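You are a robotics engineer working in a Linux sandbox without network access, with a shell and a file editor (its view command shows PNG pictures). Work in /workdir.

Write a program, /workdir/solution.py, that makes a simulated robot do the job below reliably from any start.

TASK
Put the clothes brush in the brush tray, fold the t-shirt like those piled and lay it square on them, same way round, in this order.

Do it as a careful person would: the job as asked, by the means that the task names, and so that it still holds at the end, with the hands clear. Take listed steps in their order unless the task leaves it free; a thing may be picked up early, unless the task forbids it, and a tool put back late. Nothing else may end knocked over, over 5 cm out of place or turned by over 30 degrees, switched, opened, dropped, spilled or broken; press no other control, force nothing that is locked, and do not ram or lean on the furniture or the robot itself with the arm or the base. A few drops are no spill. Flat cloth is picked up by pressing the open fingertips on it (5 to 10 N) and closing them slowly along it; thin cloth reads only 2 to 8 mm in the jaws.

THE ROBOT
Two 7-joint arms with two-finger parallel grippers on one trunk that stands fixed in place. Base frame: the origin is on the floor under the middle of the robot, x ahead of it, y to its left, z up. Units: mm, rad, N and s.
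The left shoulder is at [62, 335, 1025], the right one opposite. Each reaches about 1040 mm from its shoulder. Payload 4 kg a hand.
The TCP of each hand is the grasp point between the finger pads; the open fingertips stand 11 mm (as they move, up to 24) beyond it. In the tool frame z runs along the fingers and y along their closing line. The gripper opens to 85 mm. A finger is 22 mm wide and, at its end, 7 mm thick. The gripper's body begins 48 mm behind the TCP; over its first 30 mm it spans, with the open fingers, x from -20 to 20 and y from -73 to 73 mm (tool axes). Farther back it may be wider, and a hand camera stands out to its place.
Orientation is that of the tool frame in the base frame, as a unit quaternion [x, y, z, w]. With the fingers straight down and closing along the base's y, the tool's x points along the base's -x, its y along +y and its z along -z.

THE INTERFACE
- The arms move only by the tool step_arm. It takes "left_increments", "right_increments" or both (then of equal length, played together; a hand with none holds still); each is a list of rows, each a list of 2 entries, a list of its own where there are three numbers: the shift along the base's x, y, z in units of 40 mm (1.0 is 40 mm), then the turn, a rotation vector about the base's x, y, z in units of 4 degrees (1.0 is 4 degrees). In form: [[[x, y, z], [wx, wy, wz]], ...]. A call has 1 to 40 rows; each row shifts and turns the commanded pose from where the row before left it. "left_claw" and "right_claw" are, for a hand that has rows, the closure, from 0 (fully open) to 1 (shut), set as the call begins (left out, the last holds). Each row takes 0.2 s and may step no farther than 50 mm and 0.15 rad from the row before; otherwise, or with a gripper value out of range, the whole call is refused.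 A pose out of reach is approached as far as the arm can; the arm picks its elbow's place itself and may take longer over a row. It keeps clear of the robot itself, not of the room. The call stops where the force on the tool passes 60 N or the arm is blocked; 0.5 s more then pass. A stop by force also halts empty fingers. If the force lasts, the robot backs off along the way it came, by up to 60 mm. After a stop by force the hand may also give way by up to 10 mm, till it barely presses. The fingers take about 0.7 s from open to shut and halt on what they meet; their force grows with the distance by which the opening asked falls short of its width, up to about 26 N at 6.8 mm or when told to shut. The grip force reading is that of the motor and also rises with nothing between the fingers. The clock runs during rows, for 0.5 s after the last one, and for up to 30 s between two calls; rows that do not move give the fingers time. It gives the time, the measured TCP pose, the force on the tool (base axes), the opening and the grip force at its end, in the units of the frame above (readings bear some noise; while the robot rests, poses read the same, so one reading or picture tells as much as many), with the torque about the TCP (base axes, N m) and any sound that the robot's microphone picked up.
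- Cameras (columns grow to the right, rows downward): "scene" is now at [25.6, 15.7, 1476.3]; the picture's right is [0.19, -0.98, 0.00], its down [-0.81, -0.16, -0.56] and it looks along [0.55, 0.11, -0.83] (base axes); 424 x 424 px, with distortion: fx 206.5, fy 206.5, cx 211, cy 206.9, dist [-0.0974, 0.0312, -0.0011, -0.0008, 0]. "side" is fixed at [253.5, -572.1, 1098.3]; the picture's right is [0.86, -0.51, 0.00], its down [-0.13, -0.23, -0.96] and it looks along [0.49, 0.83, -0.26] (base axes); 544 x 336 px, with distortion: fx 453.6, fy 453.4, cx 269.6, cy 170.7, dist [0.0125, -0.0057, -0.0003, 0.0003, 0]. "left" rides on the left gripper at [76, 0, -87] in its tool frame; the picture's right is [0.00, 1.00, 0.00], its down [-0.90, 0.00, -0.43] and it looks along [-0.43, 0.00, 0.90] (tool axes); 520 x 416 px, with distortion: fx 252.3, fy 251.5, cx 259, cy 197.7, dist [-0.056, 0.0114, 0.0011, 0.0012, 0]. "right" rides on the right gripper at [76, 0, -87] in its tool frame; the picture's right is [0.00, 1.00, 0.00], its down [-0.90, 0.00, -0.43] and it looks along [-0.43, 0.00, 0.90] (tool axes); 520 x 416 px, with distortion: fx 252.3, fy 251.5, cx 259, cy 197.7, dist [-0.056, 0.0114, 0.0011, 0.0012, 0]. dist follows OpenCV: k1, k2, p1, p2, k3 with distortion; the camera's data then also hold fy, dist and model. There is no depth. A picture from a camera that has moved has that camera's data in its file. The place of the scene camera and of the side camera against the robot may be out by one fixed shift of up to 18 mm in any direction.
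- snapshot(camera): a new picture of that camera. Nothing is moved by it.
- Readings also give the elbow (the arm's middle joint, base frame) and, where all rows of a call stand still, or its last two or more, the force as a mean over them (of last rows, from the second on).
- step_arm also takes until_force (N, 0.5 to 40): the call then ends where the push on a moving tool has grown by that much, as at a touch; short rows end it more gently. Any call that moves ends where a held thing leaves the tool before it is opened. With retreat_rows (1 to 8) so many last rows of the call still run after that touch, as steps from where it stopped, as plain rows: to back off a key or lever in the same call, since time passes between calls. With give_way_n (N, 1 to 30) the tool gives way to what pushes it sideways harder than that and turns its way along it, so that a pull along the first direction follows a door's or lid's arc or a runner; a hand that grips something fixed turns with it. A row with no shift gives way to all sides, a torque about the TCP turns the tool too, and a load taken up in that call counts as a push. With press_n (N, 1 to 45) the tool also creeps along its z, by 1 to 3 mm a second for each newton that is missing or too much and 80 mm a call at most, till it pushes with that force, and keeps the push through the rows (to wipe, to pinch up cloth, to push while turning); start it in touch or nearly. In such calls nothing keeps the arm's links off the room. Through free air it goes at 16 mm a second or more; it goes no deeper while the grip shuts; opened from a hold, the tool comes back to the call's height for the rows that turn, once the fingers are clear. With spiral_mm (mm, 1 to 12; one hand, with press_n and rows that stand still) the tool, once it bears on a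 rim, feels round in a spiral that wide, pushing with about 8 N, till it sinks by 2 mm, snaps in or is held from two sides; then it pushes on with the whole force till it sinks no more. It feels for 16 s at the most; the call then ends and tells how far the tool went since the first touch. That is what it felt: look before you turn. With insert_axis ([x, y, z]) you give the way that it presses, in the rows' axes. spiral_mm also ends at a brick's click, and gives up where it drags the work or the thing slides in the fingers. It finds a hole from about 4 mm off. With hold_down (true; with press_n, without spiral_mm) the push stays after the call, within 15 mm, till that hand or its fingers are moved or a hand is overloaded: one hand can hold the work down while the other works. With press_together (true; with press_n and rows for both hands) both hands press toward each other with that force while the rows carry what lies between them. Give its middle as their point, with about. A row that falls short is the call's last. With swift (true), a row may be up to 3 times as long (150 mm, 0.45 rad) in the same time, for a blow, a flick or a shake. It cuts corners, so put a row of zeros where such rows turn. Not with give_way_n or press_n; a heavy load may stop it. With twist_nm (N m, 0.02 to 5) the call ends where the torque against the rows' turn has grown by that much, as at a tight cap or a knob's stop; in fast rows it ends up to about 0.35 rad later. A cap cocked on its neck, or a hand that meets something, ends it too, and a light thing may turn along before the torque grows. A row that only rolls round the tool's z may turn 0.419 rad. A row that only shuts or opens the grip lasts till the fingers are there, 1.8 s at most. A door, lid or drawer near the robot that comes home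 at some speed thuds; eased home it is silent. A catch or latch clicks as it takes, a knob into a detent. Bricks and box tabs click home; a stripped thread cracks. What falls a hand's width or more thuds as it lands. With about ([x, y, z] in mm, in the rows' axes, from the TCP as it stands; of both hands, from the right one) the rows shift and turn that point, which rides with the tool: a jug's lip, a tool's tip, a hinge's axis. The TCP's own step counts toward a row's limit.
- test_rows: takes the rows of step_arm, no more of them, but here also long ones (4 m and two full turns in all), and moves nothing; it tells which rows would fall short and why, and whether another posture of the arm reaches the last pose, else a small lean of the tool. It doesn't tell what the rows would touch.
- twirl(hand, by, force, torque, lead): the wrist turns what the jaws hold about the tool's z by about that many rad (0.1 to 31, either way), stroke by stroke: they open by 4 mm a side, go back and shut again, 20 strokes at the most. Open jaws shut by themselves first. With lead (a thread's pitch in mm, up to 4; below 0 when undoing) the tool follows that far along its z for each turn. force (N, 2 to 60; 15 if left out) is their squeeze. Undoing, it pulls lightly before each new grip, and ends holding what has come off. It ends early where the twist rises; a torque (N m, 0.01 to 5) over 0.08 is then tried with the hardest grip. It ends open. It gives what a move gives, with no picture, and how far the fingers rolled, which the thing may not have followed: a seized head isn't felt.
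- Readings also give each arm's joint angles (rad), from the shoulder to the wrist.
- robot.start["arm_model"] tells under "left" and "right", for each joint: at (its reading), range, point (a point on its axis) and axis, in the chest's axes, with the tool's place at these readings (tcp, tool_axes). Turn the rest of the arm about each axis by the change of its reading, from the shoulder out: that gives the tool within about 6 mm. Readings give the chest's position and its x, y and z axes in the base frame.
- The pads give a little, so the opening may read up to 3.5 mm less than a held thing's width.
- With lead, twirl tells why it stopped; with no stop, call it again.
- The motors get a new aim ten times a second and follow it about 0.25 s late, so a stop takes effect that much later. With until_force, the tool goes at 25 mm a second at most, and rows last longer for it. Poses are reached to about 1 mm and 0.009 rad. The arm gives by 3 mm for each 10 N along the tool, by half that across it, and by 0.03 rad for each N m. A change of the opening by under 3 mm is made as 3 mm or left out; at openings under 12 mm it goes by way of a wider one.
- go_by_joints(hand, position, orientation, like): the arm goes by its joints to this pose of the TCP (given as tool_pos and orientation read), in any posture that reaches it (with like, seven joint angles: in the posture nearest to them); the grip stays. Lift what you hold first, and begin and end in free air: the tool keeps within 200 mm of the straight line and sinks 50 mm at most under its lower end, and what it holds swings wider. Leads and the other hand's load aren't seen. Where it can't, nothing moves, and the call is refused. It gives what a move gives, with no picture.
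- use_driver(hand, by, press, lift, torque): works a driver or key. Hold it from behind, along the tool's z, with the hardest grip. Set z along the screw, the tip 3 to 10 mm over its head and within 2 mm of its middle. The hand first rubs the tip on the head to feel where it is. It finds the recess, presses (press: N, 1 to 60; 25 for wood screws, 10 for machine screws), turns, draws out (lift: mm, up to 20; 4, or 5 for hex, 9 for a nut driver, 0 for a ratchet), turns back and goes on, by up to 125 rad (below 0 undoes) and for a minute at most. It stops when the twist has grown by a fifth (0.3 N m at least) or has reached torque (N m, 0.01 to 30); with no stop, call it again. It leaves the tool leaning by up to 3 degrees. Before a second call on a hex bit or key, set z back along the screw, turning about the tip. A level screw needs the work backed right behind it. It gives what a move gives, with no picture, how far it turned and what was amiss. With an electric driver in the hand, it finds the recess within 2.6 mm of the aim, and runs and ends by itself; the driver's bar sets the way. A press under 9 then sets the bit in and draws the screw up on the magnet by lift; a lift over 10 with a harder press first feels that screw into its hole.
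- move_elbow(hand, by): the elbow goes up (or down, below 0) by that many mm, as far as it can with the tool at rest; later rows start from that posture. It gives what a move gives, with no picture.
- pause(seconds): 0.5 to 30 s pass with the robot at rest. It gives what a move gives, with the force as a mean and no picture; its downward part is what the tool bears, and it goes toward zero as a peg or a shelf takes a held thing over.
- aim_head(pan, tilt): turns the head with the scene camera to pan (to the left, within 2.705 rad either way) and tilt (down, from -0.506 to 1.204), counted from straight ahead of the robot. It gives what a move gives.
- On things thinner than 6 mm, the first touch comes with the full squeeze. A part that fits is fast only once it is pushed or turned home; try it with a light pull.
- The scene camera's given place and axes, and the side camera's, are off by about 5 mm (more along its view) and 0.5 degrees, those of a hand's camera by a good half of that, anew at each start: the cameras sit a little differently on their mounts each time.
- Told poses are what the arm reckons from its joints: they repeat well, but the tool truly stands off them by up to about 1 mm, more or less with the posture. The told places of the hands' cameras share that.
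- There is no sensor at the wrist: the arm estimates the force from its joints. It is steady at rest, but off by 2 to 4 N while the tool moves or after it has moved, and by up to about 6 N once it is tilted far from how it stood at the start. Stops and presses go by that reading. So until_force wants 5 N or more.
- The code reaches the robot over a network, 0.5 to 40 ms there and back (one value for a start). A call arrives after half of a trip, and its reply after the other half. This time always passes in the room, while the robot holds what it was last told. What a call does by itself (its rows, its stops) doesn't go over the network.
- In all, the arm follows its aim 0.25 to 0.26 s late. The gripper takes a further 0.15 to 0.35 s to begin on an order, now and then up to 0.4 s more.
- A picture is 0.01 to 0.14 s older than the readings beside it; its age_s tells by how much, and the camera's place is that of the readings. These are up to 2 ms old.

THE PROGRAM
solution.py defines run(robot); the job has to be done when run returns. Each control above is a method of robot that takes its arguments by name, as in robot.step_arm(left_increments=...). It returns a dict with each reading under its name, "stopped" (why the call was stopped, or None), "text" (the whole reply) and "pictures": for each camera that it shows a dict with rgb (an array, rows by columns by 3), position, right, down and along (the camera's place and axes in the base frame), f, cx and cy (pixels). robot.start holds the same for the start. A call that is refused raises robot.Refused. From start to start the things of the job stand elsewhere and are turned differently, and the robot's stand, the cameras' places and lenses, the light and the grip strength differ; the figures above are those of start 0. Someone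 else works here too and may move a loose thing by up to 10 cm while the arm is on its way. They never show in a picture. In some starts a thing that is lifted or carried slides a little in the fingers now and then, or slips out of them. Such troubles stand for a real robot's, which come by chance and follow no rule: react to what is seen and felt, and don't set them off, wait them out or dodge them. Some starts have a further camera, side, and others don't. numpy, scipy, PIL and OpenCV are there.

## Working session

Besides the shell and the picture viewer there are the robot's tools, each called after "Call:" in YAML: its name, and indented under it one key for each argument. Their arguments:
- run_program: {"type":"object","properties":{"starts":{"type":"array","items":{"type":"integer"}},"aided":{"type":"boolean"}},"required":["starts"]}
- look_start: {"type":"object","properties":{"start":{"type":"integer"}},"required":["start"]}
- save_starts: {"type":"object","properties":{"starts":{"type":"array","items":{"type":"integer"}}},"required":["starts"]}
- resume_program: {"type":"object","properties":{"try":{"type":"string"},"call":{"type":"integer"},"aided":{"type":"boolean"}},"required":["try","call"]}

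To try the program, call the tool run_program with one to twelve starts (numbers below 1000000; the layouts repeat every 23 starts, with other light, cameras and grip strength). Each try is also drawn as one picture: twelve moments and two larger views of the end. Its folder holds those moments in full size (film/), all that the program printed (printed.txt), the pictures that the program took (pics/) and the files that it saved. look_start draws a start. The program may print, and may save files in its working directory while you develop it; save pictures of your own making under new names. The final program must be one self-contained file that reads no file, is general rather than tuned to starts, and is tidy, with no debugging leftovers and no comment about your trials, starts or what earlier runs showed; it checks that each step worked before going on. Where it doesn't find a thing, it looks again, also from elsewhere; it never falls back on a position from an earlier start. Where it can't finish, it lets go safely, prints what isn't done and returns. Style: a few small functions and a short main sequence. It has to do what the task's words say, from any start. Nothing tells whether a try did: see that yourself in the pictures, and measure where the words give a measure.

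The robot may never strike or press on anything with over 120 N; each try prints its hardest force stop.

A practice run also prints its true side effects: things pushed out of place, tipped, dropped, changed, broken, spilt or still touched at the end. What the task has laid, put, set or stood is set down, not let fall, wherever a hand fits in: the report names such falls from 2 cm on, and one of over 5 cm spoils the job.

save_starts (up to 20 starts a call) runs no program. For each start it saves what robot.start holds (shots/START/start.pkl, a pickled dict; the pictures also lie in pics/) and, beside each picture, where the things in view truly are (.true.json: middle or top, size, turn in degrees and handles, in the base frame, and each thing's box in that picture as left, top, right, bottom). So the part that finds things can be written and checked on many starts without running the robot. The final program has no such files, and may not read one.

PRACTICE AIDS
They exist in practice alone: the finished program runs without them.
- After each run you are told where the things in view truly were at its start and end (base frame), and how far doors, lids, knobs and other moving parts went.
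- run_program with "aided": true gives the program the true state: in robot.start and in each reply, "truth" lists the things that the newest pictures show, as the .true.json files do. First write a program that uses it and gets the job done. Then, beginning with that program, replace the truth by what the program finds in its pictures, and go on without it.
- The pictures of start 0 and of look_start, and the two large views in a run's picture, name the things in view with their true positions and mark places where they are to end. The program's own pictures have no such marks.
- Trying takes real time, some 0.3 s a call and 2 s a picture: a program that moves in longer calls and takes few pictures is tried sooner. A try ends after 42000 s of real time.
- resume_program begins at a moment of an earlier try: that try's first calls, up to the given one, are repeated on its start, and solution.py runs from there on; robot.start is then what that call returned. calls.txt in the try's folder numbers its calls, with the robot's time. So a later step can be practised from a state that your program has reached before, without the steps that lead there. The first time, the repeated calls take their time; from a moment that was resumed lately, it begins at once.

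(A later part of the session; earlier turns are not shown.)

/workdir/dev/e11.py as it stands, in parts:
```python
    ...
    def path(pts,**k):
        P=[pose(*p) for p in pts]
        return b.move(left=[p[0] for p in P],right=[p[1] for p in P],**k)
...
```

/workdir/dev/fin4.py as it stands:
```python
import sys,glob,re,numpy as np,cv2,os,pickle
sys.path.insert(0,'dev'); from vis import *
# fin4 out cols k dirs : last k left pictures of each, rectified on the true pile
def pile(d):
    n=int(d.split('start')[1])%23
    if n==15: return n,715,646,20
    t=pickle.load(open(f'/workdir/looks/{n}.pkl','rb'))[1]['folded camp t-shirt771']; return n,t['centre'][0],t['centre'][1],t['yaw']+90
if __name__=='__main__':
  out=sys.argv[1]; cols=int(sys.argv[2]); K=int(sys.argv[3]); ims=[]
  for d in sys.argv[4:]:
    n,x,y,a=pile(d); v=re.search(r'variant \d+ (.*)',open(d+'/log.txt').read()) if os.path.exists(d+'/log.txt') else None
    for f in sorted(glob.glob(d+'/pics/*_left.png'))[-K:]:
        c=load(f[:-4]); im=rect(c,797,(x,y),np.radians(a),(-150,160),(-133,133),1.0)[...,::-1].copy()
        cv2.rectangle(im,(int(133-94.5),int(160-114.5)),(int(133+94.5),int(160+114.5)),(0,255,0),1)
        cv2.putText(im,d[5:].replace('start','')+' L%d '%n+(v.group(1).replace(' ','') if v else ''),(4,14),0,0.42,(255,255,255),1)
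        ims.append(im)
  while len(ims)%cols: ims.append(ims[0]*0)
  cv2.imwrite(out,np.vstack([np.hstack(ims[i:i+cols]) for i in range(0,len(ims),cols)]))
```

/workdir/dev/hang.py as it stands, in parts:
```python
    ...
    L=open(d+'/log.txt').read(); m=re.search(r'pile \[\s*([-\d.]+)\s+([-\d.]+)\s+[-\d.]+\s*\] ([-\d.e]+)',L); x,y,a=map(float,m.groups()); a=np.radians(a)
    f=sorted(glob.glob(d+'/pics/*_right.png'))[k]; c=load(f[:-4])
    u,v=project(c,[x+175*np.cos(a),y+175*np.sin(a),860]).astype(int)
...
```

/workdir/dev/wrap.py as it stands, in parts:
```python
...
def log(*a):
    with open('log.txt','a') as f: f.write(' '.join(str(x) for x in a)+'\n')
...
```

View /workdir/pics/a.png

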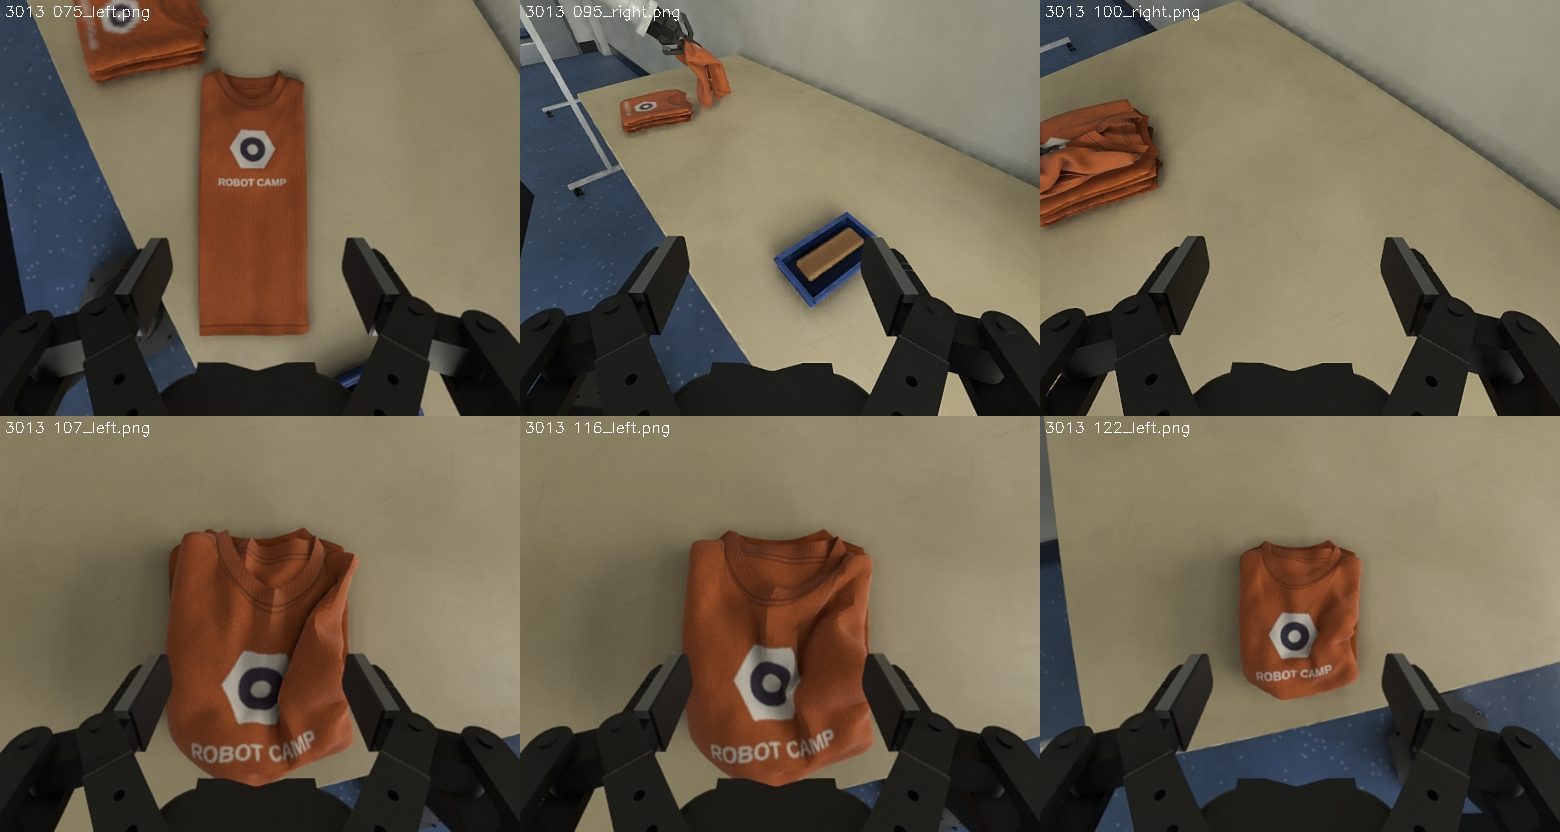

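View /workdir/pics/b.png

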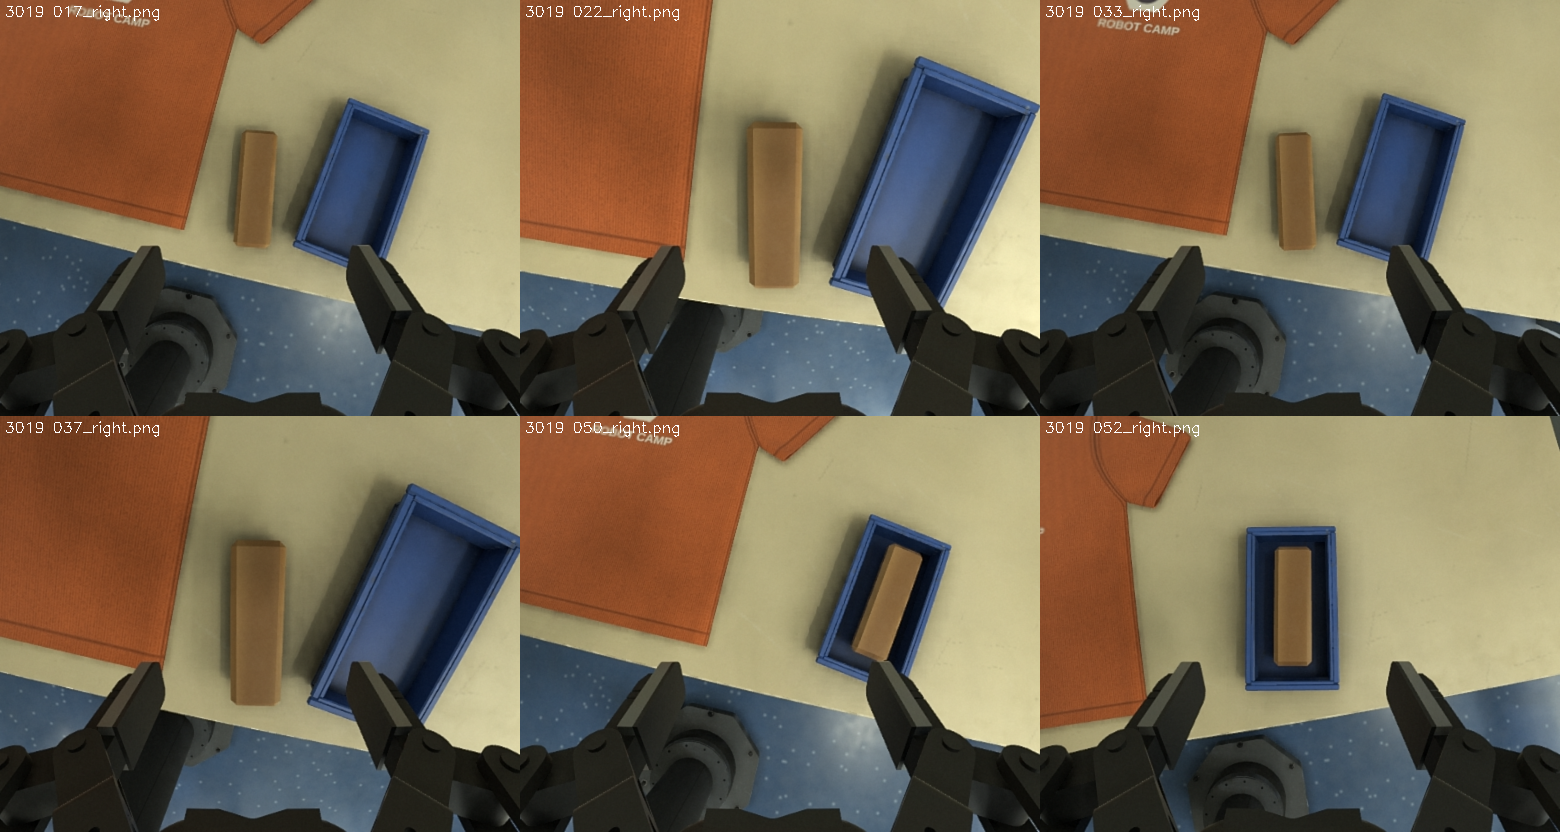

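```bash
cd /workdir && cat dev/hang.py; cat dev/vis.py; cat dev/v1.py; cat dev/mk.sh; cat dev/wrap.py; python3 - <<'E'
import cv2,numpy as np,glob,sys
sys.path.insert(0,'dev')
from vis import *
A=[];B=[]
for d in sorted(glob.glob('runs/059_*')):
    fs=sorted(glob.glob(d+'/pics/*_right.png'))
    for f,L in ((fs[-2],A),(fs[-1],B)):
        im=cv2.imread(f); l=np.log(im.astype(float)+4); mk=(l[...,2]-l[...,1]>0.5); mk[:,380:]=0
        mk=cv2.morphologyEx(mk.astype(np.uint8),cv2.MORPH_OPEN,np.ones((5,5)))
        ys,xs=np.nonzero(mk); x=(xs.min()+xs.max())//2; y=(ys.min()+ys.max())//2
        r=80 if L is A else 110
        p=cv2.copyMakeBorder(im,r,r,r,r,0)[y:y+2*r,x:x+2*r]
        p=cv2.resize(p,(390,390),interpolation=cv2.INTER_CUBIC); cv2.putText(p,d[-4:],(4,380),0,.6,(255,255,255),1); L.append(p)
for n,L in (('a',A),('b',B)): cv2.imwrite(f'pics/{n}.png',np.vstack([np.hstack(L[i:i+4]) for i in range(0,12,4)]))
E
```

```text
import sys,glob,re,numpy as np,cv2
sys.path.insert(0,'dev'); from vis import *
out=sys.argv[1]; k=int(sys.argv[2]); ims=[]
for d in sys.argv[3:]:
    L=open(d+'/log.txt').read(); m=re.search(r'pile \[\s*([-\d.]+)\s+([-\d.]+)\s+[-\d.]+\s*\] ([-\d.e]+)',L); x,y,a=map(float,m.groups()); a=np.radians(a)
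    f=sorted(glob.glob(d+'/pics/*_right.png'))[k]; c=load(f[:-4])
    u,v=project(c,[x+175*np.cos(a),y+175*np.sin(a),860]).astype(int)
    im=c['rgb'][max(0,v-50):v+50,u-42:u+42,::-1]; im=cv2.resize(im,(266,316),interpolation=cv2.INTER_CUBIC)
    cv2.putText(im,d[5:],(5,15),0,0.5,(255,255,255),1)
    ims.append(im)
while len(ims)%6: ims.append(ims[0]*0)
cv2.imwrite(out,np.vstack([np.hstack(ims[i:i+6]) for i in range(0,len(ims),6)]))
import numpy as np, cv2, json
def load(path):
    c=json.load(open(path+'.json')); c={k:(np.array(v) if isinstance(v,list) else v) for k,v in c.items()}
    c['rgb']=cv2.imread(path+'.png')[:,:,::-1].copy(); return c
def project(c,P):
    d=np.asarray(P,float)-c['position']; z=d@c['along']; x=d@c['right']/z; y=d@c['down']/z
    k1,k2,p1,p2,k3=c['dist']; r=x*x+y*y; g=1+k1*r+k2*r*r+k3*r**3
    u=c['f']*(x*g+2*p1*x*y+p2*(r+2*x*x))+c['cx']; v=c['fy']*(y*g+p1*(r+2*y*y)+2*p2*x*y)+c['cy']
    bad=(z<1)|(r>3)
    return np.stack([np.where(bad,-1e3,u),np.where(bad,-1e3,v)],-1)
def rect(c,z,o,ang,ur,vr,res=1):
    """image with u up, v left"""
    u,v=np.meshgrid(np.arange(ur[1],ur[0],-res),np.arange(vr[1],vr[0],-res),indexing='ij')
    ca,sa=np.cos(ang),np.sin(ang)
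    P=np.stack([o[0]+u*ca-v*sa,o[1]+u*sa+v*ca,np.full(u.shape,z)],-1)
    m=project(c,P).astype(np.float32)
    return cv2.remap(c['rgb'],m[...,0],m[...,1],cv2.INTER_LINEAR)
def grid(im,ur,vr,res=1,step=50):
    im=im[:,:,::-1].copy(); ov=im.copy()
    for u in range(int(np.ceil(ur[0]/step))*step,int(ur[1]),step):
        r=int((ur[1]-u)/res); cv2.line(ov,(0,r),(im.shape[1],r),(255,255,255),1); cv2.putText(im,str(u),(2,r-2),0,0.35,(0,255,255),1)
    for v in range(int(np.ceil(vr[0]/step))*step,int(vr[1]),step):
        r=int((vr[1]-v)/res); cv2.line(ov,(r,0),(r,im.shape[0]),(255,255,255),1); cv2.putText(im,str(v),(r+2,10),0,0.35,(0,255,255),1)
    return cv2.addWeighted(im,0.8,ov,0.2,0)
def variant(n):
    log('variant',n,'-')
#!/bin/sh
cd /workdir; if [ -n "$1" ]; then cat src/*.py dev/wrap.py dev/$1 > solution.py; else cat src/*.py > solution.py; fi; python3 -c "import solution"; wc -l solution.py


# ======== dev wrapper
import time as _t, sys as _s
_T0=_t.time(); _G={}
def log(*a):
    with open('log.txt','a') as f: f.write(' '.join(str(x) for x in a)+'\n')
class _Robot:
    def __init__(s,r): s._r=r; s.start=r.start; s.Refused=r.Refused; s.note(r.start)
    def note(s,L):
        for t in L.get('truth',[]):
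            if t['name']=='clothes brush': _G['brush']=Frame(t['centre'],t['yaw'])
            if t['name']=='brush tray': _G['tray']=Frame(t.get('centre',t.get('top')),t['yaw'])
            if t['name'].startswith('folded') and t['centre'][2]>760: _G['pile']=Frame(t['centre'],t['yaw']+90)
            if 'own_corners' in t:
                c=np.array(t['own_corners']); o=(c[0]+c[1])/2; d=np.array(t['neck'])-o; _G['t-shirt']=_G['folded strip']=Frame(o,np.degrees(np.arctan2(d[1],d[0]))); _G['cloth']=t
    def __getattr__(s,name):
        def call(**k):
            f=_s._getframe(1); tag=[]
            while f and f.f_code.co_name!='run':
                if f.f_code.co_name not in('move','carry'): tag.append(f.f_code.co_name)
                f=f.f_back
            if _G.get('dry') and 'press_n' in k: del k['press_n']
            try: L=getattr(s._r,name)(**k)
            except s.Refused as e: log('REFUSED',name,e); raise
            s.note(L)
            if name=='snapshot':
                log('snap',k['camera'],*tag[:3]); _G['pic']=L['pictures'][k['camera']]
                if 'cloth' in _G and 'pile' in _G and _G['cloth']['lies_open']<0.9:
                    t=_G['cloth']; log('   truth',*[(q,np.round(_G['pile'].local(np.array(t[q]))).astype(int).tolist()) for q in ('own_corners','neck','centre')],t['top_z'],t['lies_open'])
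                    if 'check_pile' in tag: log('FINAL',t)
                return L
            hs=[h for h in HANDS if h+'_increments' in k or k.get('hand')==h]
            log('/'.join(tag[:2]),'t=%.1f'%L['time'],'wall=%d'%(_t.time()-_T0),(L['stopped'] or '')[:90],*[f"| {h[0]} {L[h+'_tool_pos']} F{L[h+'_ft_force']} w{L[h+'_grip_width']} g{L[h+'_grip_force']} q{np.round(L[h+'_joint angles'],1).tolist()}" for h in hs])
            if 'short' in L['text']: log('SHORT',L['text'].split('\n')[-1][:200])
            return L
        return call
_bm=best_match
def best_match(picture,shape,centre,reach,yaws,cell):
    sc,f=_bm(picture,shape,centre,reach,yaws,cell)
    if cell==1:
        T=_G.get(shape.name)
        log('  see',shape.name,round(sc,2),f.origin[:2].round(),round(f.yaw,1),*(['err',T.local(f.origin)[:2].round(1),round(f.yaw-T.yaw,1)] if T else []))
        if shape.name=='folded strip' and sc>0.6:
            us=np.arange(-30,480); vs=np.arange(-130,131); m=top_view(picture,'cloth',f.point(us[:,None],vs,6))>0
            E={u:(int(vs[m[u+30]].max()),int(vs[m[u+30]].min())) for u in (20,80,150,220,280,340,390) if m[u+30].any()}
            W=~m[295:365,75:185]
            log('  STRIP w',[a-b for a,b in E.values()],'mid',[(a+b)/2 for a,b in E.values()],'u',us[m.sum(1)>80][0],us[m.sum(1)>5][-1],'logo',round(np.nonzero(W)[1].mean()-55,1),*(['flaps',f.local(np.array(_G['cloth']['own_corners']+[_G['cloth']['neck']])).round().astype(int).tolist(),_G['cloth']['top_z']] if 'cloth' in _G else []))
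    return sc,f
_fp=fold_onto_pile
def fold_onto_pile(arms,strip,pile):
    log('pile',pile.origin,pile.yaw); log('shift',arms.camera_shift); return _fp(arms,strip,pile)
_fw=follow_pile
def follow_pile(p,a,b):
    q=_fw(p,a,b); log('follow',q.distance(p)); return q
_sc=see_collar
def see_collar(p,f):
    r=_sc(p,f); log('COLLAR','%d/%d'%(round(r[0]),r[1]),r[2]); return r
_oh=overhang
def overhang(p,f):
    r=_oh(p,f); log('OVERHANG',r); return r
def dry():
    """keep the hands off the cloth"""
    global holds_cloth,on_side_fold,on_cross_fold,find,smooth_top
    _G['dry']=True; holds_cloth=lambda *a:True
    a,b,c=on_side_fold,on_cross_fold,find
    on_side_fold=lambda P:a([(f,(s[0],max(s[1],45)),(h[0],max(h[1],45)),t) for f,s,h,t in P])
    on_cross_fold=lambda p,y,h,tilt=0:b(p,y,max(h,90 if tilt else 45),tilt)
    def find(arms,hand,shape,near=None):
        if shape is not STRIP: return c(arms,hand,shape,near)
        arms.move({hand:[close_view(hand,shape,near,near.yaw)]}); return near
    smooth_top=lambda *a:None
_run=run
_FS={(223.4, 211.0, 197.7): 3, (189.7, 211.0, 197.7): 56, (233.7, 211.0, 197.7): 64, (207.9, 211.0, 197.7): 54, (181.4, 211.0, 197.7): 23, (203.6, 211.0, 197.7): 33, (213.2, 211.0, 197.7): 8, (207.1, 211.0, 197.7): 21, (195.1, 211.0, 197.7): 5, (177.2, 211.0, 197.7): 17, (198.6, 211.0, 197.7): 46, (229.2, 211.0, 197.7): 9, (190.5, 211.0, 197.7): 2, (237.7, 211.0, 197.7): 68, (239.7, 211.0, 197.7): 57, (184.6, 211.0, 197.7): 11, (224.3, 211.0, 197.7): 13, (205.0, 211.0, 197.7): 6, (180.6, 211.0, 197.7): 14, (246.2, 211.0, 197.7): 19, (210.8, 211.0, 197.7): 65, (189.0, 211.0, 197.7): 60, (188.6, 211.0, 197.7): 51, (244.5, 211.0, 197.7): 41, (207.4, 211.0, 197.7): 7, (206.5, 211.0, 197.7): 0, (231.1, 211.0, 197.7): 31, (176.7, 211.0, 197.7): 44, (204.8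, 211.0, 197.7): 22, (227.6, 211.0, 197.7): 20, (191.9, 211.0, 197.7): 10, (220.3, 211.0, 197.7): 18, (219.0, 211.0, 197.7): 15, (215.7, 211.0, 197.7): 45, (208.3, 211.0, 197.7): 37, (241.4, 211.0, 197.7): 12, (182.0, 211.0, 197.7): 1, (227.8, 211.0, 197.7): 4, (209.2, 211.0, 197.7): 38, (186.6, 211.0, 197.7): 28, (198.7, 211.0, 197.7): 34}
def run(robot):
    P=robot.start['pictures']; n=_FS.get((P['scene']['f'],P['scene']['cx'],P['left']['cy']),-1)
    if n==1 and robot.start['left_tool_pos'][0]>520: n=16
    r=_Robot(robot); variant(n); _run(r)
```

View /workdir/pics/a.png

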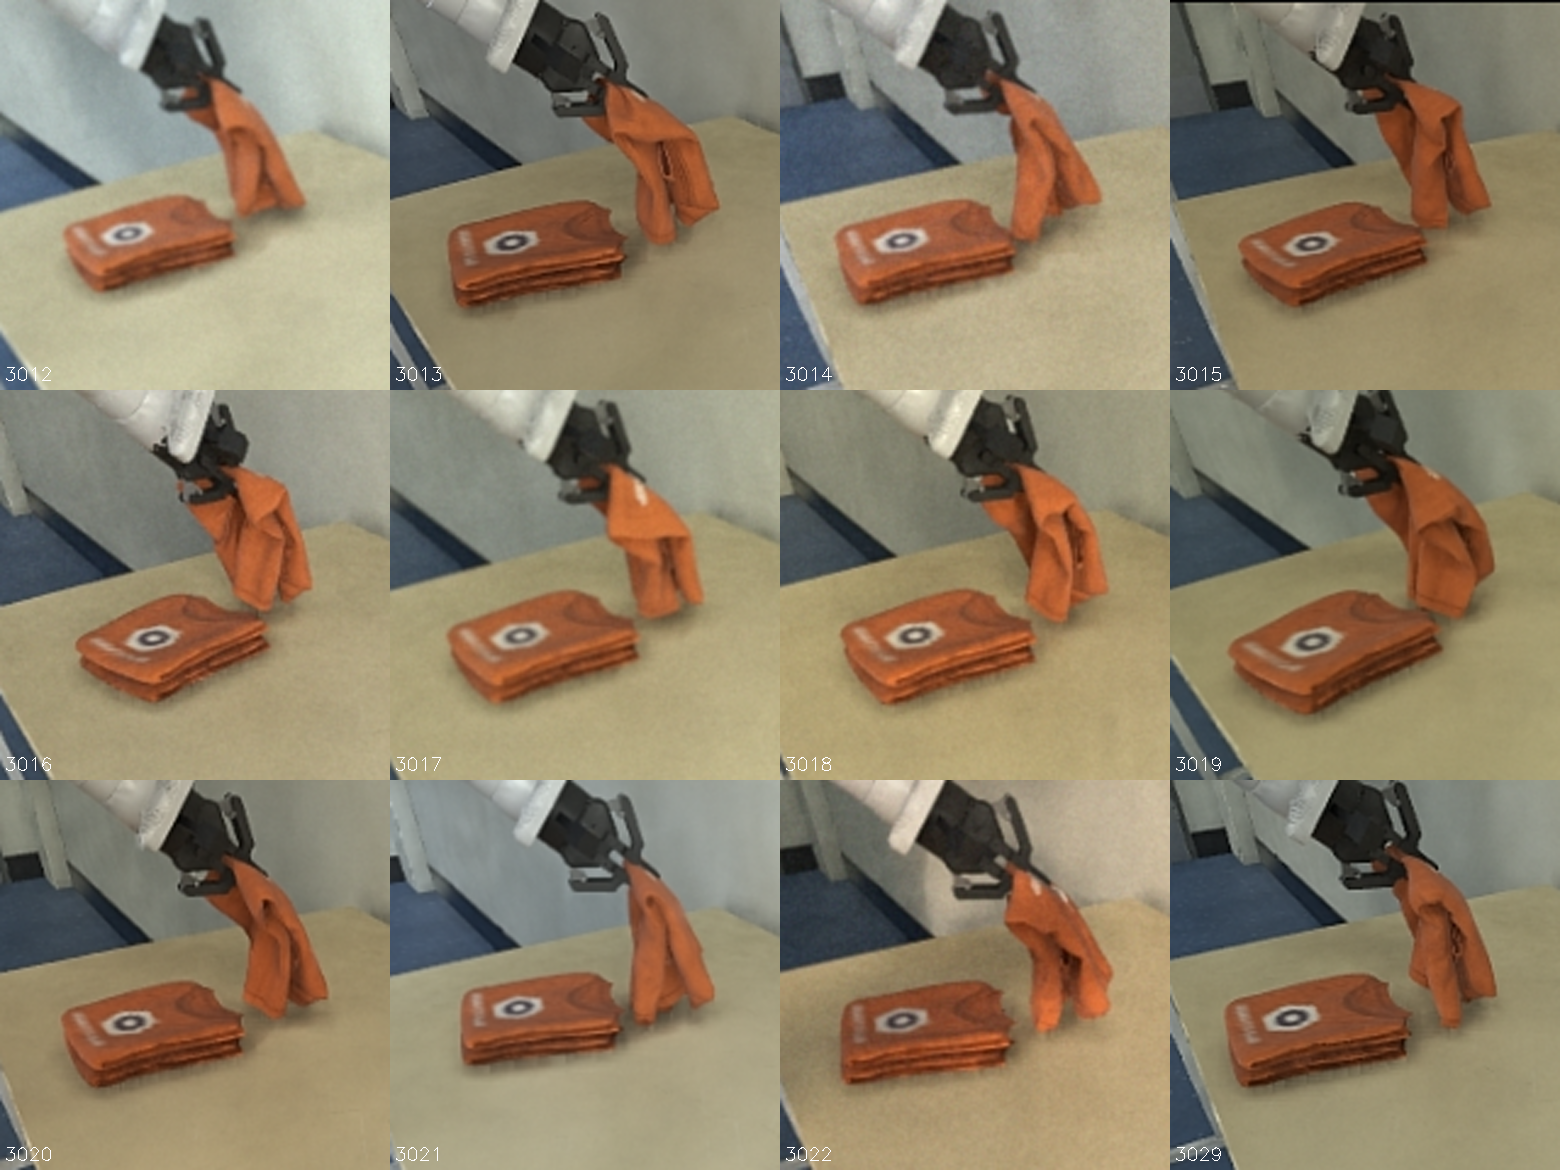

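View /workdir/pics/b.png

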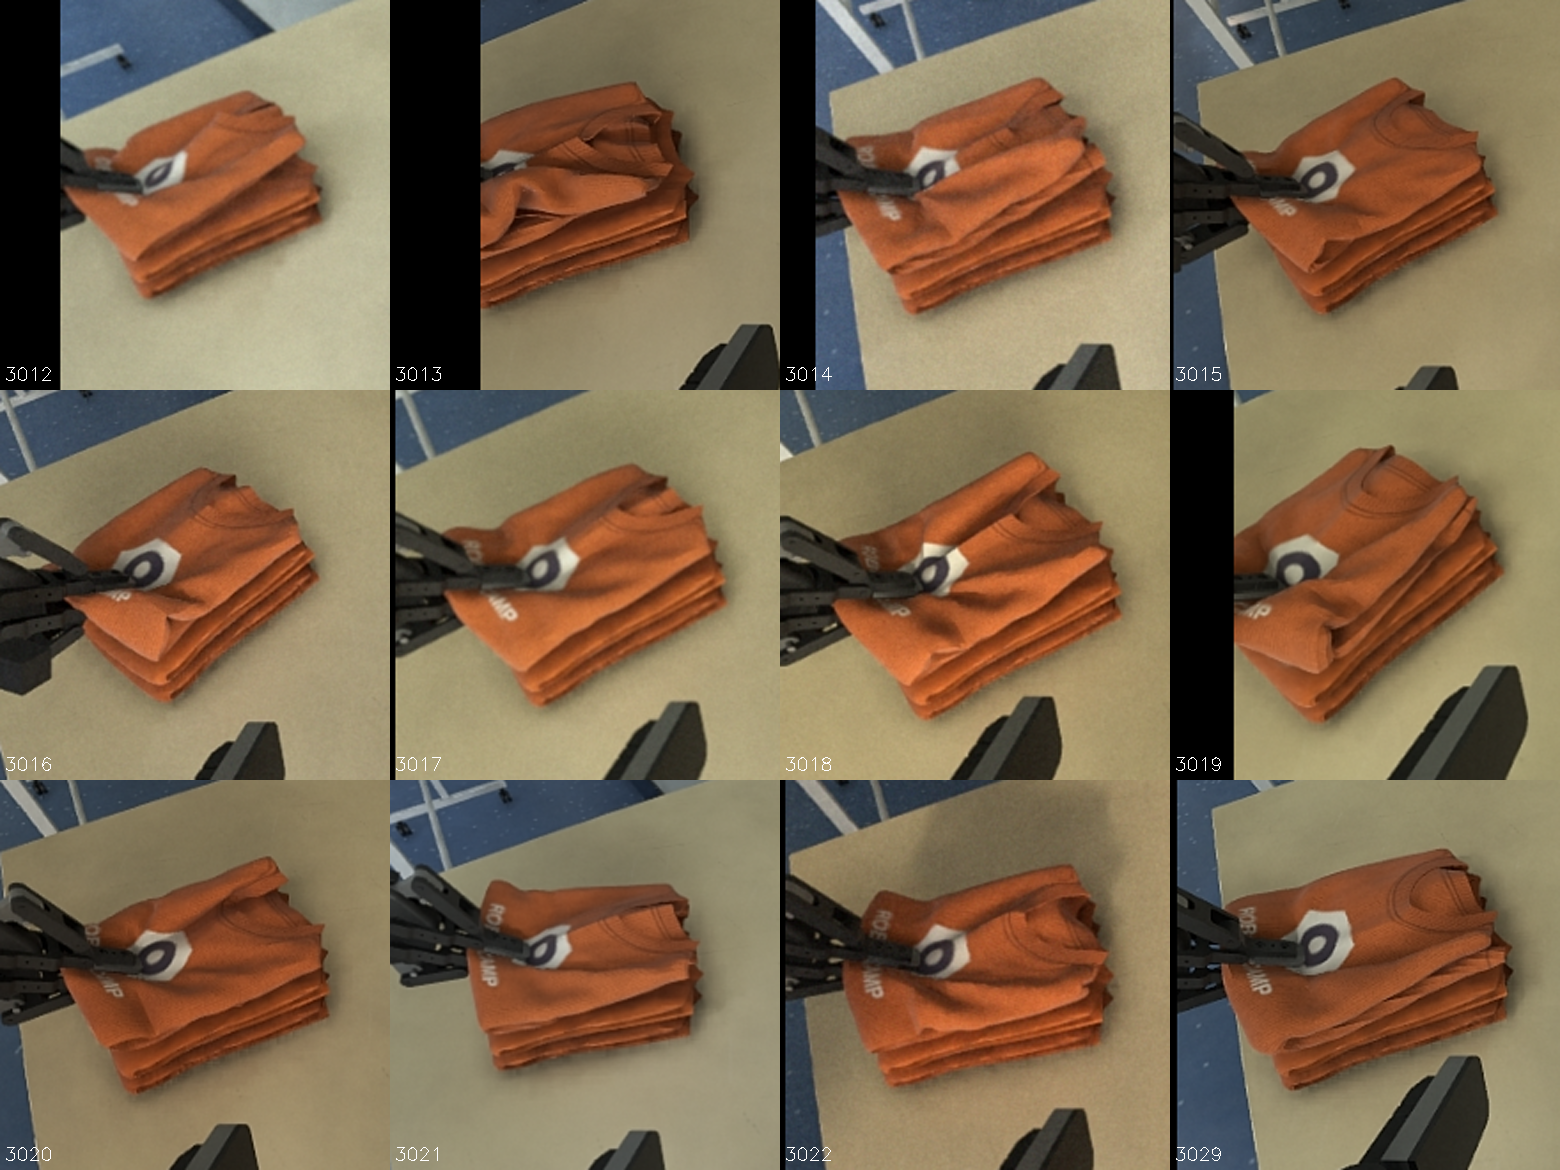

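Call:
run_program:
  starts: [3105,3115,3116,3117,3118,3119,3120,3122,3123,3124,3125,3126]

```text
start 3105: the program ran to its end; ended at 196 s after 105 calls; force stops 0; side effects: none; picture: runs/060_start3105/film.png
truly, at the start (base frame, mm): clothes brush middle [692.0, 77.0, 754.0], turned 13.0 degrees; brush tray top [717.0, -77.0, 744.0], turned 9.0 degrees; orange camp t-shirt middle [704.0, 292.0, 742.0], its own corners (two of the hem, then the upper outer ends) [[441.0, 403.0, 742.0], [515.0, 79.0, 742.0], [872.0, 72.0, 743.0], [759.0, 564.0, 743.0]], the middle of its top edge [901.0, 337.0, 742.0], 100% lying open; folded camp t-shirt middle [538.0, 631.0, 771.0], turned -90.0 degrees; folded camp t-shirt middle [537.0, 620.0, 750.0], turned -92.0 degrees; brush tray middle [717.0, -77.0, 754.0], turned 9.0 degrees
truly, at the end (base frame, mm): clothes brush middle [716.0, -77.0, 758.0], turned 8.0 degrees; brush tray top [717.0, -77.0, 744.0], turned 9.0 degrees; orange camp t-shirt middle [528.0, 637.0, 797.0], its own corners (two of the hem, then the upper outer ends) [[640.0, 640.0, 792.0], [630.0, 589.0, 792.0], [554.0, 690.0, 792.0], [554.0, 587.0, 790.0]], the middle of its top edge [634.0, 634.0, 793.0], 24% lying open; folded camp t-shirt middle [538.0, 631.0, 771.0], turned -90.0 degrees; folded camp t-shirt middle [537.0, 620.0, 750.0], turned -92.0 degrees; brush tray middle [717.0, -77.0, 754.0], turned 9.0 degrees

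start 3115: the program ran to its end; ended at 205 s after 104 calls; force stops 0; side effects: none; picture: runs/060_start3115/film.png
truly, at the start (base frame, mm): clothes brush middle [693.0, 130.0, 754.0], turned -8.0 degrees; brush tray top [665.0, -57.0, 744.0], turned 47.0 degrees; orange camp t-shirt middle [731.0, 349.0, 742.0], its own corners (two of the hem, then the upper outer ends) [[475.0, 475.0, 742.0], [531.0, 147.0, 742.0], [887.0, 120.0, 743.0], [802.0, 617.0, 743.0]], the middle of its top edge [931.0, 383.0, 742.0], 100% lying open; folded camp t-shirt middle [563.0, 695.0, 771.0], turned -83.0 degrees; folded camp t-shirt middle [563.0, 684.0, 750.0], turned -86.0 degrees; brush tray middle [665.0, -57.0, 754.0], turned 47.0 degrees
truly, at the end (base frame, mm): clothes brush middle [663.0, -55.0, 758.0], turned 49.0 degrees; brush tray top [664.0, -56.0, 744.0], turned 47.0 degrees; orange camp t-shirt middle [549.0, 695.0, 794.0], its own corners (two of the hem, then the upper outer ends) [[634.0, 711.0, 801.0], [643.0, 698.0, 792.0], [571.0, 762.0, 796.0], [597.0, 636.0, 790.0]], the middle of its top edge [660.0, 714.0, 786.0], 26% lying open; folded camp t-shirt middle [563.0, 695.0, 771.0], turned -83.0 degrees; folded camp t-shirt middle [563.0, 684.0, 750.0], turned -86.0 degrees; brush tray middle [664.0, -56.0, 754.0], turned 47.0 degrees

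start 3116: the program ran to its end; ended at 190 s after 106 calls; force stops 0; side effects: none; picture: runs/060_start3116/film.png
truly, at the start (base frame, mm): clothes brush middle [670.0, -102.0, 754.0], turned -3.0 degrees; brush tray top [715.0, -234.0, 744.0], turned -19.0 degrees; orange camp t-shirt middle [751.0, 144.0, 742.0], its own corners (two of the hem, then the upper outer ends) [[501.0, 282.0, 742.0], [540.0, -49.0, 742.0], [895.0, -94.0, 743.0], [835.0, 408.0, 743.0]], the middle of its top edge [952.0, 167.0, 742.0], 100% lying open; brush tray middle [715.0, -234.0, 754.0], turned -19.0 degrees; folded camp t-shirt middle [630.0, 507.0, 771.0], turned -103.0 degrees; folded camp t-shirt middle [626.0, 501.0, 750.0], turned -105.0 degrees
truly, at the end (base frame, mm): clothes brush middle [717.0, -235.0, 758.0], turned -20.0 degrees; brush tray top [715.0, -234.0, 744.0], turned -19.0 degrees; orange camp t-shirt middle [611.0, 513.0, 794.0], its own corners (two of the hem, then the upper outer ends) [[697.0, 476.0, 800.0], [707.0, 463.0, 794.0], [654.0, 564.0, 796.0], [620.0, 440.0, 792.0]], the middle of its top edge [723.0, 496.0, 801.0], 26% lying open; folded camp t-shirt middle [630.0, 507.0, 771.0], turned -103.0 degrees; folded camp t-shirt middle [626.0, 501.0, 750.0], turned -105.0 degrees; brush tray middle [715.0, -234.0, 754.0], turned -19.0 degrees

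start 3117: the program ran to its end; ended at 201 s after 104 calls; force stops 0; side effects: none; picture: runs/060_start3117/film.png
truly, at the start (base frame, mm): clothes brush middle [677.0, -49.0, 754.0], turned 8.0 degrees; brush tray top [701.0, -202.0, 744.0], turned 38.0 degrees; orange camp t-shirt middle [749.0, 189.0, 742.0], its own corners (two of the hem, then the upper outer ends) [[496.0, 322.0, 742.0], [542.0, -8.0, 742.0], [897.0, -45.0, 743.0], [828.0, 455.0, 743.0]], the middle of its top edge [950.0, 217.0, 742.0], 100% lying open; brush tray middle [701.0, -202.0, 754.0], turned 38.0 degrees
truly, at the end (base frame, mm): clothes brush middle [701.0, -201.0, 758.0], turned 39.0 degrees; brush tray top [701.0, -202.0, 744.0], turned 38.0 degrees; orange camp t-shirt middle [632.0, 582.0, 794.0], its own corners (two of the hem, then the upper outer ends) [[733.0, 572.0, 794.0], [741.0, 559.0, 790.0], [660.0, 645.0, 795.0], [665.0, 517.0, 793.0]], the middle of its top edge [741.0, 582.0, 786.0], 26% lying open; folded camp t-shirt middle [648.0, 581.0, 771.0], turned -93.0 degrees; folded camp t-shirt middle [646.0, 568.0, 750.0], turned -95.0 degrees; brush tray middle [701.0, -202.0, 754.0], turned 38.0 degrees

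start 3118: the program ran to its end; ended at 193 s after 104 calls; force stops 0; side effects: none; picture: runs/060_start3118/film.png
truly, at the start (base frame, mm): clothes brush middle [623.0, 0.0, 754.0], turned 11.0 degrees; brush tray top [634.0, -180.0, 744.0], turned -13.0 degrees; orange camp t-shirt middle [735.0, 208.0, 742.0], its own corners (two of the hem, then the upper outer ends) [[488.0, 351.0, 742.0], [521.0, 20.0, 742.0], [874.0, -32.0, 743.0], [825.0, 470.0, 743.0]], the middle of its top edge [937.0, 228.0, 742.0], 100% lying open; brush tray middle [634.0, -180.0, 754.0], turned -13.0 degrees
truly, at the end (base frame, mm): clothes brush middle [636.0, -181.0, 758.0], turned -13.0 degrees; brush tray top [634.0, -180.0, 744.0], turned -13.0 degrees; orange camp t-shirt middle [675.0, 637.0, 794.0], its own corners (two of the hem, then the upper outer ends) [[768.0, 634.0, 799.0], [785.0, 611.0, 795.0], [714.0, 687.0, 798.0], [694.0, 566.0, 790.0]], the middle of its top edge [783.0, 617.0, 797.0], 26% lying open; folded camp t-shirt middle [691.0, 628.0, 771.0], turned -98.0 degrees; folded camp t-shirt middle [687.0, 619.0, 750.0], turned -101.0 degrees; brush tray middle [634.0, -180.0, 754.0], turned -13.0 degrees

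start 3119: the program ran to its end; ended at 177 s after 92 calls; force stops 0; side effects: none; picture: runs/060_start3119/film.png
truly, at the start (base frame, mm): clothes brush middle [688.0, -88.0, 754.0], turned 13.0 degrees; brush tray top [720.0, -232.0, 744.0], turned -34.0 degrees; orange camp t-shirt middle [760.0, 140.0, 742.0], its own corners (two of the hem, then the upper outer ends) [[531.0, 310.0, 742.0], [526.0, -23.0, 742.0], [871.0, -114.0, 743.0], [879.0, 391.0, 743.0]], the middle of its top edge [963.0, 137.0, 742.0], 100% lying open; brush tray middle [720.0, -232.0, 754.0], turned -34.0 degrees; folded camp t-shirt middle [658.0, 522.0, 771.0], turned -86.0 degrees; folded camp t-shirt middle [660.0, 517.0, 750.0], turned -88.0 degrees
truly, at the end (base frame, mm): clothes brush middle [722.0, -232.0, 758.0], turned -33.0 degrees; brush tray top [720.0, -232.0, 744.0], turned -34.0 degrees; orange camp t-shirt middle [645.0, 524.0, 795.0], its own corners (two of the hem, then the upper outer ends) [[735.0, 522.0, 799.0], [761.0, 507.0, 795.0], [670.0, 591.0, 796.0], [687.0, 464.0, 794.0]], the middle of its top edge [756.0, 541.0, 791.0], 26% lying open; folded camp t-shirt middle [658.0, 522.0, 771.0], turned -86.0 degrees; folded camp t-shirt middle [660.0, 517.0, 750.0], turned -88.0 degrees; brush tray middle [720.0, -232.0, 754.0], turned -34.0 degrees

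start 3120: the program ran to its end; ended at 197 s after 104 calls; force stops 0; side effects: none; picture: runs/060_start3120/film.png
truly, at the start (base frame, mm): clothes brush middle [589.0, 33.0, 754.0], turned -9.0 degrees; brush tray top [625.0, -151.0, 744.0], turned 23.0 degrees; orange camp t-shirt middle [765.0, 241.0, 742.0], its own corners (two of the hem, then the upper outer ends) [[535.0, 410.0, 742.0], [531.0, 77.0, 742.0], [877.0, -13.0, 743.0], [882.0, 492.0, 743.0]], the middle of its top edge [967.0, 238.0, 742.0], 100% lying open; brush tray middle [625.0, -151.0, 754.0], turned 23.0 degrees
truly, at the end (base frame, mm): clothes brush middle [626.0, -149.0, 758.0], turned 23.0 degrees; brush tray top [625.0, -151.0, 744.0], turned 23.0 degrees; orange camp t-shirt middle [704.0, 640.0, 794.0], its own corners (two of the hem, then the upper outer ends) [[789.0, 663.0, 799.0], [792.0, 662.0, 797.0], [710.0, 712.0, 795.0], [764.0, 595.0, 789.0]], the middle of its top edge [804.0, 685.0, 785.0], 26% lying open; folded camp t-shirt middle [715.0, 646.0, 771.0], turned -70.0 degrees; folded camp t-shirt middle [717.0, 639.0, 750.0], turned -72.0 degrees; brush tray middle [625.0, -151.0, 754.0], turned 23.0 degrees

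start 3122: the program ran to its end; ended at 183 s after 97 calls; force stops 0; side effects: none; picture: runs/060_start3122/film.png
truly, at the start (base frame, mm): clothes brush middle [655.0, -91.0, 754.0], turned 2.0 degrees; brush tray top [654.0, -212.0, 744.0], turned -10.0 degrees; orange camp t-shirt middle [738.0, 186.0, 742.0], its own corners (two of the hem, then the upper outer ends) [[495.0, 336.0, 742.0], [519.0, 4.0, 742.0], [870.0, -57.0, 743.0], [835.0, 446.0, 743.0]], the middle of its top edge [940.0, 201.0, 742.0], 100% lying open; brush tray middle [654.0, -212.0, 754.0], turned -10.0 degrees
truly, at the end (base frame, mm): clothes brush middle [655.0, -212.0, 758.0], turned -9.0 degrees; brush tray top [654.0, -212.0, 744.0], turned -10.0 degrees; orange camp t-shirt middle [668.0, 578.0, 793.0], its own corners (two of the hem, then the upper outer ends) [[759.0, 552.0, 800.0], [767.0, 538.0, 793.0], [714.0, 628.0, 797.0], [679.0, 505.0, 790.0]], the middle of its top edge [776.0, 546.0, 800.0], 26% lying open; folded camp t-shirt middle [687.0, 576.0, 771.0], turned -105.0 degrees; folded camp t-shirt middle [682.0, 570.0, 750.0], turned -108.0 degrees; brush tray middle [654.0, -212.0, 754.0], turned -10.0 degrees

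start 3123: the program ran to its end; ended at 191 s after 108 calls; force stops 0; side effects: none; picture: runs/060_start3123/film.png
truly, at the start (base frame, mm): clothes brush middle [625.0, -28.0, 754.0], turned -8.0 degrees; brush tray top [631.0, -175.0, 744.0], turned 39.0 degrees; orange camp t-shirt middle [767.0, 203.0, 742.0], its own corners (two of the hem, then the upper outer ends) [[536.0, 369.0, 742.0], [535.0, 36.0, 742.0], [882.0, -50.0, 743.0], [882.0, 455.0, 743.0]], the middle of its top edge [970.0, 203.0, 742.0], 100% lying open; brush tray middle [631.0, -175.0, 754.0], turned 39.0 degrees
truly, at the end (base frame, mm): clothes brush middle [631.0, -179.0, 764.0], turned 39.0 degrees; brush tray top [632.0, -176.0, 744.0], turned 39.0 degrees; orange camp t-shirt middle [674.0, 625.0, 795.0], its own corners (two of the hem, then the upper outer ends) [[757.0, 592.0, 801.0], [763.0, 587.0, 795.0], [729.0, 669.0, 797.0], [674.0, 554.0, 795.0]], the middle of its top edge [776.0, 591.0, 784.0], 26% lying open; folded camp t-shirt middle [690.0, 614.0, 771.0], turned -111.0 degrees; folded camp t-shirt middle [685.0, 611.0, 750.0], turned -114.0 degrees; brush tray middle [632.0, -176.0, 754.0], turned 39.0 degrees

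start 3124: the program ran to its end; ended at 179 s after 99 calls; force stops 0; side effects: none; picture: runs/060_start3124/film.png
truly, at the start (base frame, mm): clothes brush middle [664.0, -68.0, 754.0], turned 7.0 degrees; brush tray top [720.0, -276.0, 744.0], turned -30.0 degrees; orange camp t-shirt middle [744.0, 150.0, 742.0], its own corners (two of the hem, then the upper outer ends) [[491.0, 281.0, 742.0], [539.0, -48.0, 742.0], [894.0, -84.0, 743.0], [822.0, 416.0, 743.0]], the middle of its top edge [945.0, 179.0, 742.0], 100% lying open; brush tray middle [720.0, -276.0, 754.0], turned -30.0 degrees; folded camp t-shirt middle [682.0, 546.0, 771.0], turned -58.0 degrees; folded camp t-shirt middle [685.0, 538.0, 750.0], turned -61.0 degrees
truly, at the end (base frame, mm): clothes brush middle [721.0, -278.0, 758.0], turned -29.0 degrees; brush tray top [720.0, -276.0, 744.0], turned -30.0 degrees; orange camp t-shirt middle [669.0, 538.0, 794.0], its own corners (two of the hem, then the upper outer ends) [[742.0, 587.0, 802.0], [763.0, 590.0, 787.0], [663.0, 609.0, 800.0], [734.0, 496.0, 785.0]], the middle of its top edge [769.0, 595.0, 794.0], 26% lying open; folded camp t-shirt middle [682.0, 546.0, 771.0], turned -58.0 degrees; folded camp t-shirt middle [685.0, 538.0, 750.0], turned -61.0 degrees; brush tray middle [720.0, -276.0, 754.0], turned -30.0 degrees

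start 3125: the program ran to its end; ended at 186 s after 97 calls; force stops 0; side effects: none; picture: runs/060_start3125/film.png
truly, at the start (base frame, mm): clothes brush middle [597.0, -10.0, 754.0], turned 10.0 degrees; brush tray top [675.0, -140.0, 744.0], turned 17.0 degrees; orange camp t-shirt middle [730.0, 231.0, 742.0], its own corners (two of the hem, then the upper outer ends) [[479.0, 366.0, 742.0], [522.0, 35.0, 742.0], [877.0, -4.0, 743.0], [811.0, 496.0, 743.0]], the middle of its top edge [931.0, 258.0, 742.0], 100% lying open; brush tray middle [675.0, -140.0, 754.0], turned 17.0 degrees; folded camp t-shirt middle [636.0, 602.0, 771.0], turned -81.0 degrees; folded camp t-shirt middle [636.0, 594.0, 750.0], turned -84.0 degrees
truly, at the end (base frame, mm): clothes brush middle [676.0, -140.0, 758.0], turned 17.0 degrees; brush tray top [675.0, -140.0, 744.0], turned 17.0 degrees; orange camp t-shirt middle [622.0, 601.0, 796.0], its own corners (two of the hem, then the upper outer ends) [[709.0, 617.0, 795.0], [719.0, 600.0, 798.0], [643.0, 667.0, 800.0], [667.0, 546.0, 792.0]], the middle of its top edge [732.0, 608.0, 784.0], 26% lying open; folded camp t-shirt middle [636.0, 602.0, 771.0], turned -81.0 degrees; folded camp t-shirt middle [636.0, 594.0, 750.0], turned -84.0 degrees; brush tray middle [675.0, -140.0, 754.0], turned 17.0 degrees

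start 3126: the program ran to its end; ended at 183 s after 97 calls; force stops 0; side effects: none; picture: runs/060_start3126/film.png
truly, at the start (base frame, mm): clothes brush middle [676.0, -89.0, 754.0], turned -1.0 degrees; brush tray top [682.0, -225.0, 744.0], turned -5.0 degrees; orange camp t-shirt middle [746.0, 174.0, 742.0], its own corners (two of the hem, then the upper outer ends) [[490.0, 300.0, 742.0], [544.0, -28.0, 742.0], [900.0, -56.0, 743.0], [817.0, 442.0, 743.0]], the middle of its top edge [945.0, 207.0, 742.0], 100% lying open; brush tray middle [682.0, -225.0, 754.0], turned -5.0 degrees
truly, at the end (base frame, mm): clothes brush middle [683.0, -225.0, 758.0], turned -5.0 degrees; brush tray top [682.0, -225.0, 744.0], turned -5.0 degrees; orange camp t-shirt middle [696.0, 573.0, 797.0], its own corners (two of the hem, then the upper outer ends) [[792.0, 564.0, 797.0], [810.0, 552.0, 790.0], [716.0, 636.0, 798.0], [741.0, 516.0, 790.0]], the middle of its top edge [802.0, 599.0, 789.0], 25% lying open; folded camp t-shirt middle [704.0, 580.0, 771.0], turned -82.0 degrees; folded camp t-shirt middle [704.0, 570.0, 750.0], turned -84.0 degrees; brush tray middle [682.0, -225.0, 754.0], turned -5.0 degrees
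```

```bash
cd /workdir; for d in runs/060_*; do echo $d "printed: $(cat $d/printed.txt)" rightpics $(ls $d/pics/*_right.png | wc -l); done; python3 dev/fin4.py pics/f.png 6 1 runs/060_start*; ls runs/060_start3123/pics/*right.png runs/060_start3116/pics/*right.png | tr '\n' ' '; sed -n 15,48p runs/060_start3123/calls.txt
```

```text
runs/060_start3105 printed:  rightpics 16
runs/060_start3115 printed:  rightpics 16
runs/060_start3116 printed:  rightpics 17
runs/060_start3117 printed:  rightpics 16
runs/060_start3118 printed:  rightpics 16
runs/060_start3119 printed:  rightpics 17
runs/060_start3120 printed:  rightpics 16
runs/060_start3122 printed:  rightpics 16
runs/060_start3123 printed:  rightpics 21
runs/060_start3124 printed:  rightpics 17
runs/060_start3125 printed:  rightpics 16
runs/060_start3126 printed:  rightpics 16
runs/060_start3116/pics/000_right.png runs/060_start3116/pics/006_right.png runs/060_start3116/pics/008_right.png runs/060_start3116/pics/010_right.png runs/060_start3116/pics/013_right.png runs/060_start3116/pics/015_right.png runs/060_start3116/pics/018_right.png runs/060_start3116/pics/020_right.png runs/060_start3116/pics/022_right.png runs/060_start3116/pics/024_right.png runs/060_start3116/pics/037_right.png runs/060_start3116/pics/039_right.png runs/060_start3116/pics/042_right.png runs/060_start3116/pics/059_right.png runs/060_start3116/pics/075_right.png runs/060_start3116/pics/097_right.png runs/060_start3116/pics/102_right.png runs/060_start3123/pics/000_right.png runs/060_start3123/pics/006_right.png runs/060_start3123/pics/008_right.png runs/060_start3123/pics/011_right.png runs/060_start3123/pics/013_right.png runs/060_start3123/pics/016_right.png runs/060_start3123/pics/018_right.png runs/060_start3123/pics/020_right.png runs/060_start3123/pics/023_right.png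 runs/060_start3123/pics/034_right.png runs/060_start3123/pics/036_right.png runs/060_start3123/pics/039_right.png runs/060_start3123/pics/041_right.png runs/060_start3123/pics/053_right.png runs/060_start3123/pics/055_right.png runs/060_start3123/pics/058_right.png runs/060_start3123/pics/060_right.png runs/060_start3123/pics/077_right.png runs/060_start3123/pics/093_right.png runs/060_start3123/pics/115_right.png runs/060_start3123/pics/119_right.png 15 31.6 s step_arm
16 31.6 s snapshot
17 33.8 s step_arm
18 33.8 s snapshot
19 35.0 s step_arm
20 37.3 s step_arm
21 39.1 s step_arm
22 40.0 s step_arm
23 41.8 s step_arm
24 43.1 s step_arm
25 44.2 s step_arm
26 46.1 s step_arm
27 46.1 s snapshot
28 48.2 s step_arm
29 48.2 s snapshot
30 49.4 s step_arm
31 49.4 s snapshot
32 50.9 s step_arm
33 50.9 s snapshot
34 52.1 s step_arm
35 54.4 s step_arm
36 55.9 s step_arm
37 56.8 s step_arm
38 58.1 s step_arm
39 60.5 s step_arm
40 61.8 s step_arm
41 62.9 s step_arm
42 64.2 s step_arm
43 64.2 s snapshot
44 66.2 s step_arm
45 66.2 s snapshot
46 68.0 s step_arm
47 68.1 s snapshot
48 68.9 s step_arm
```

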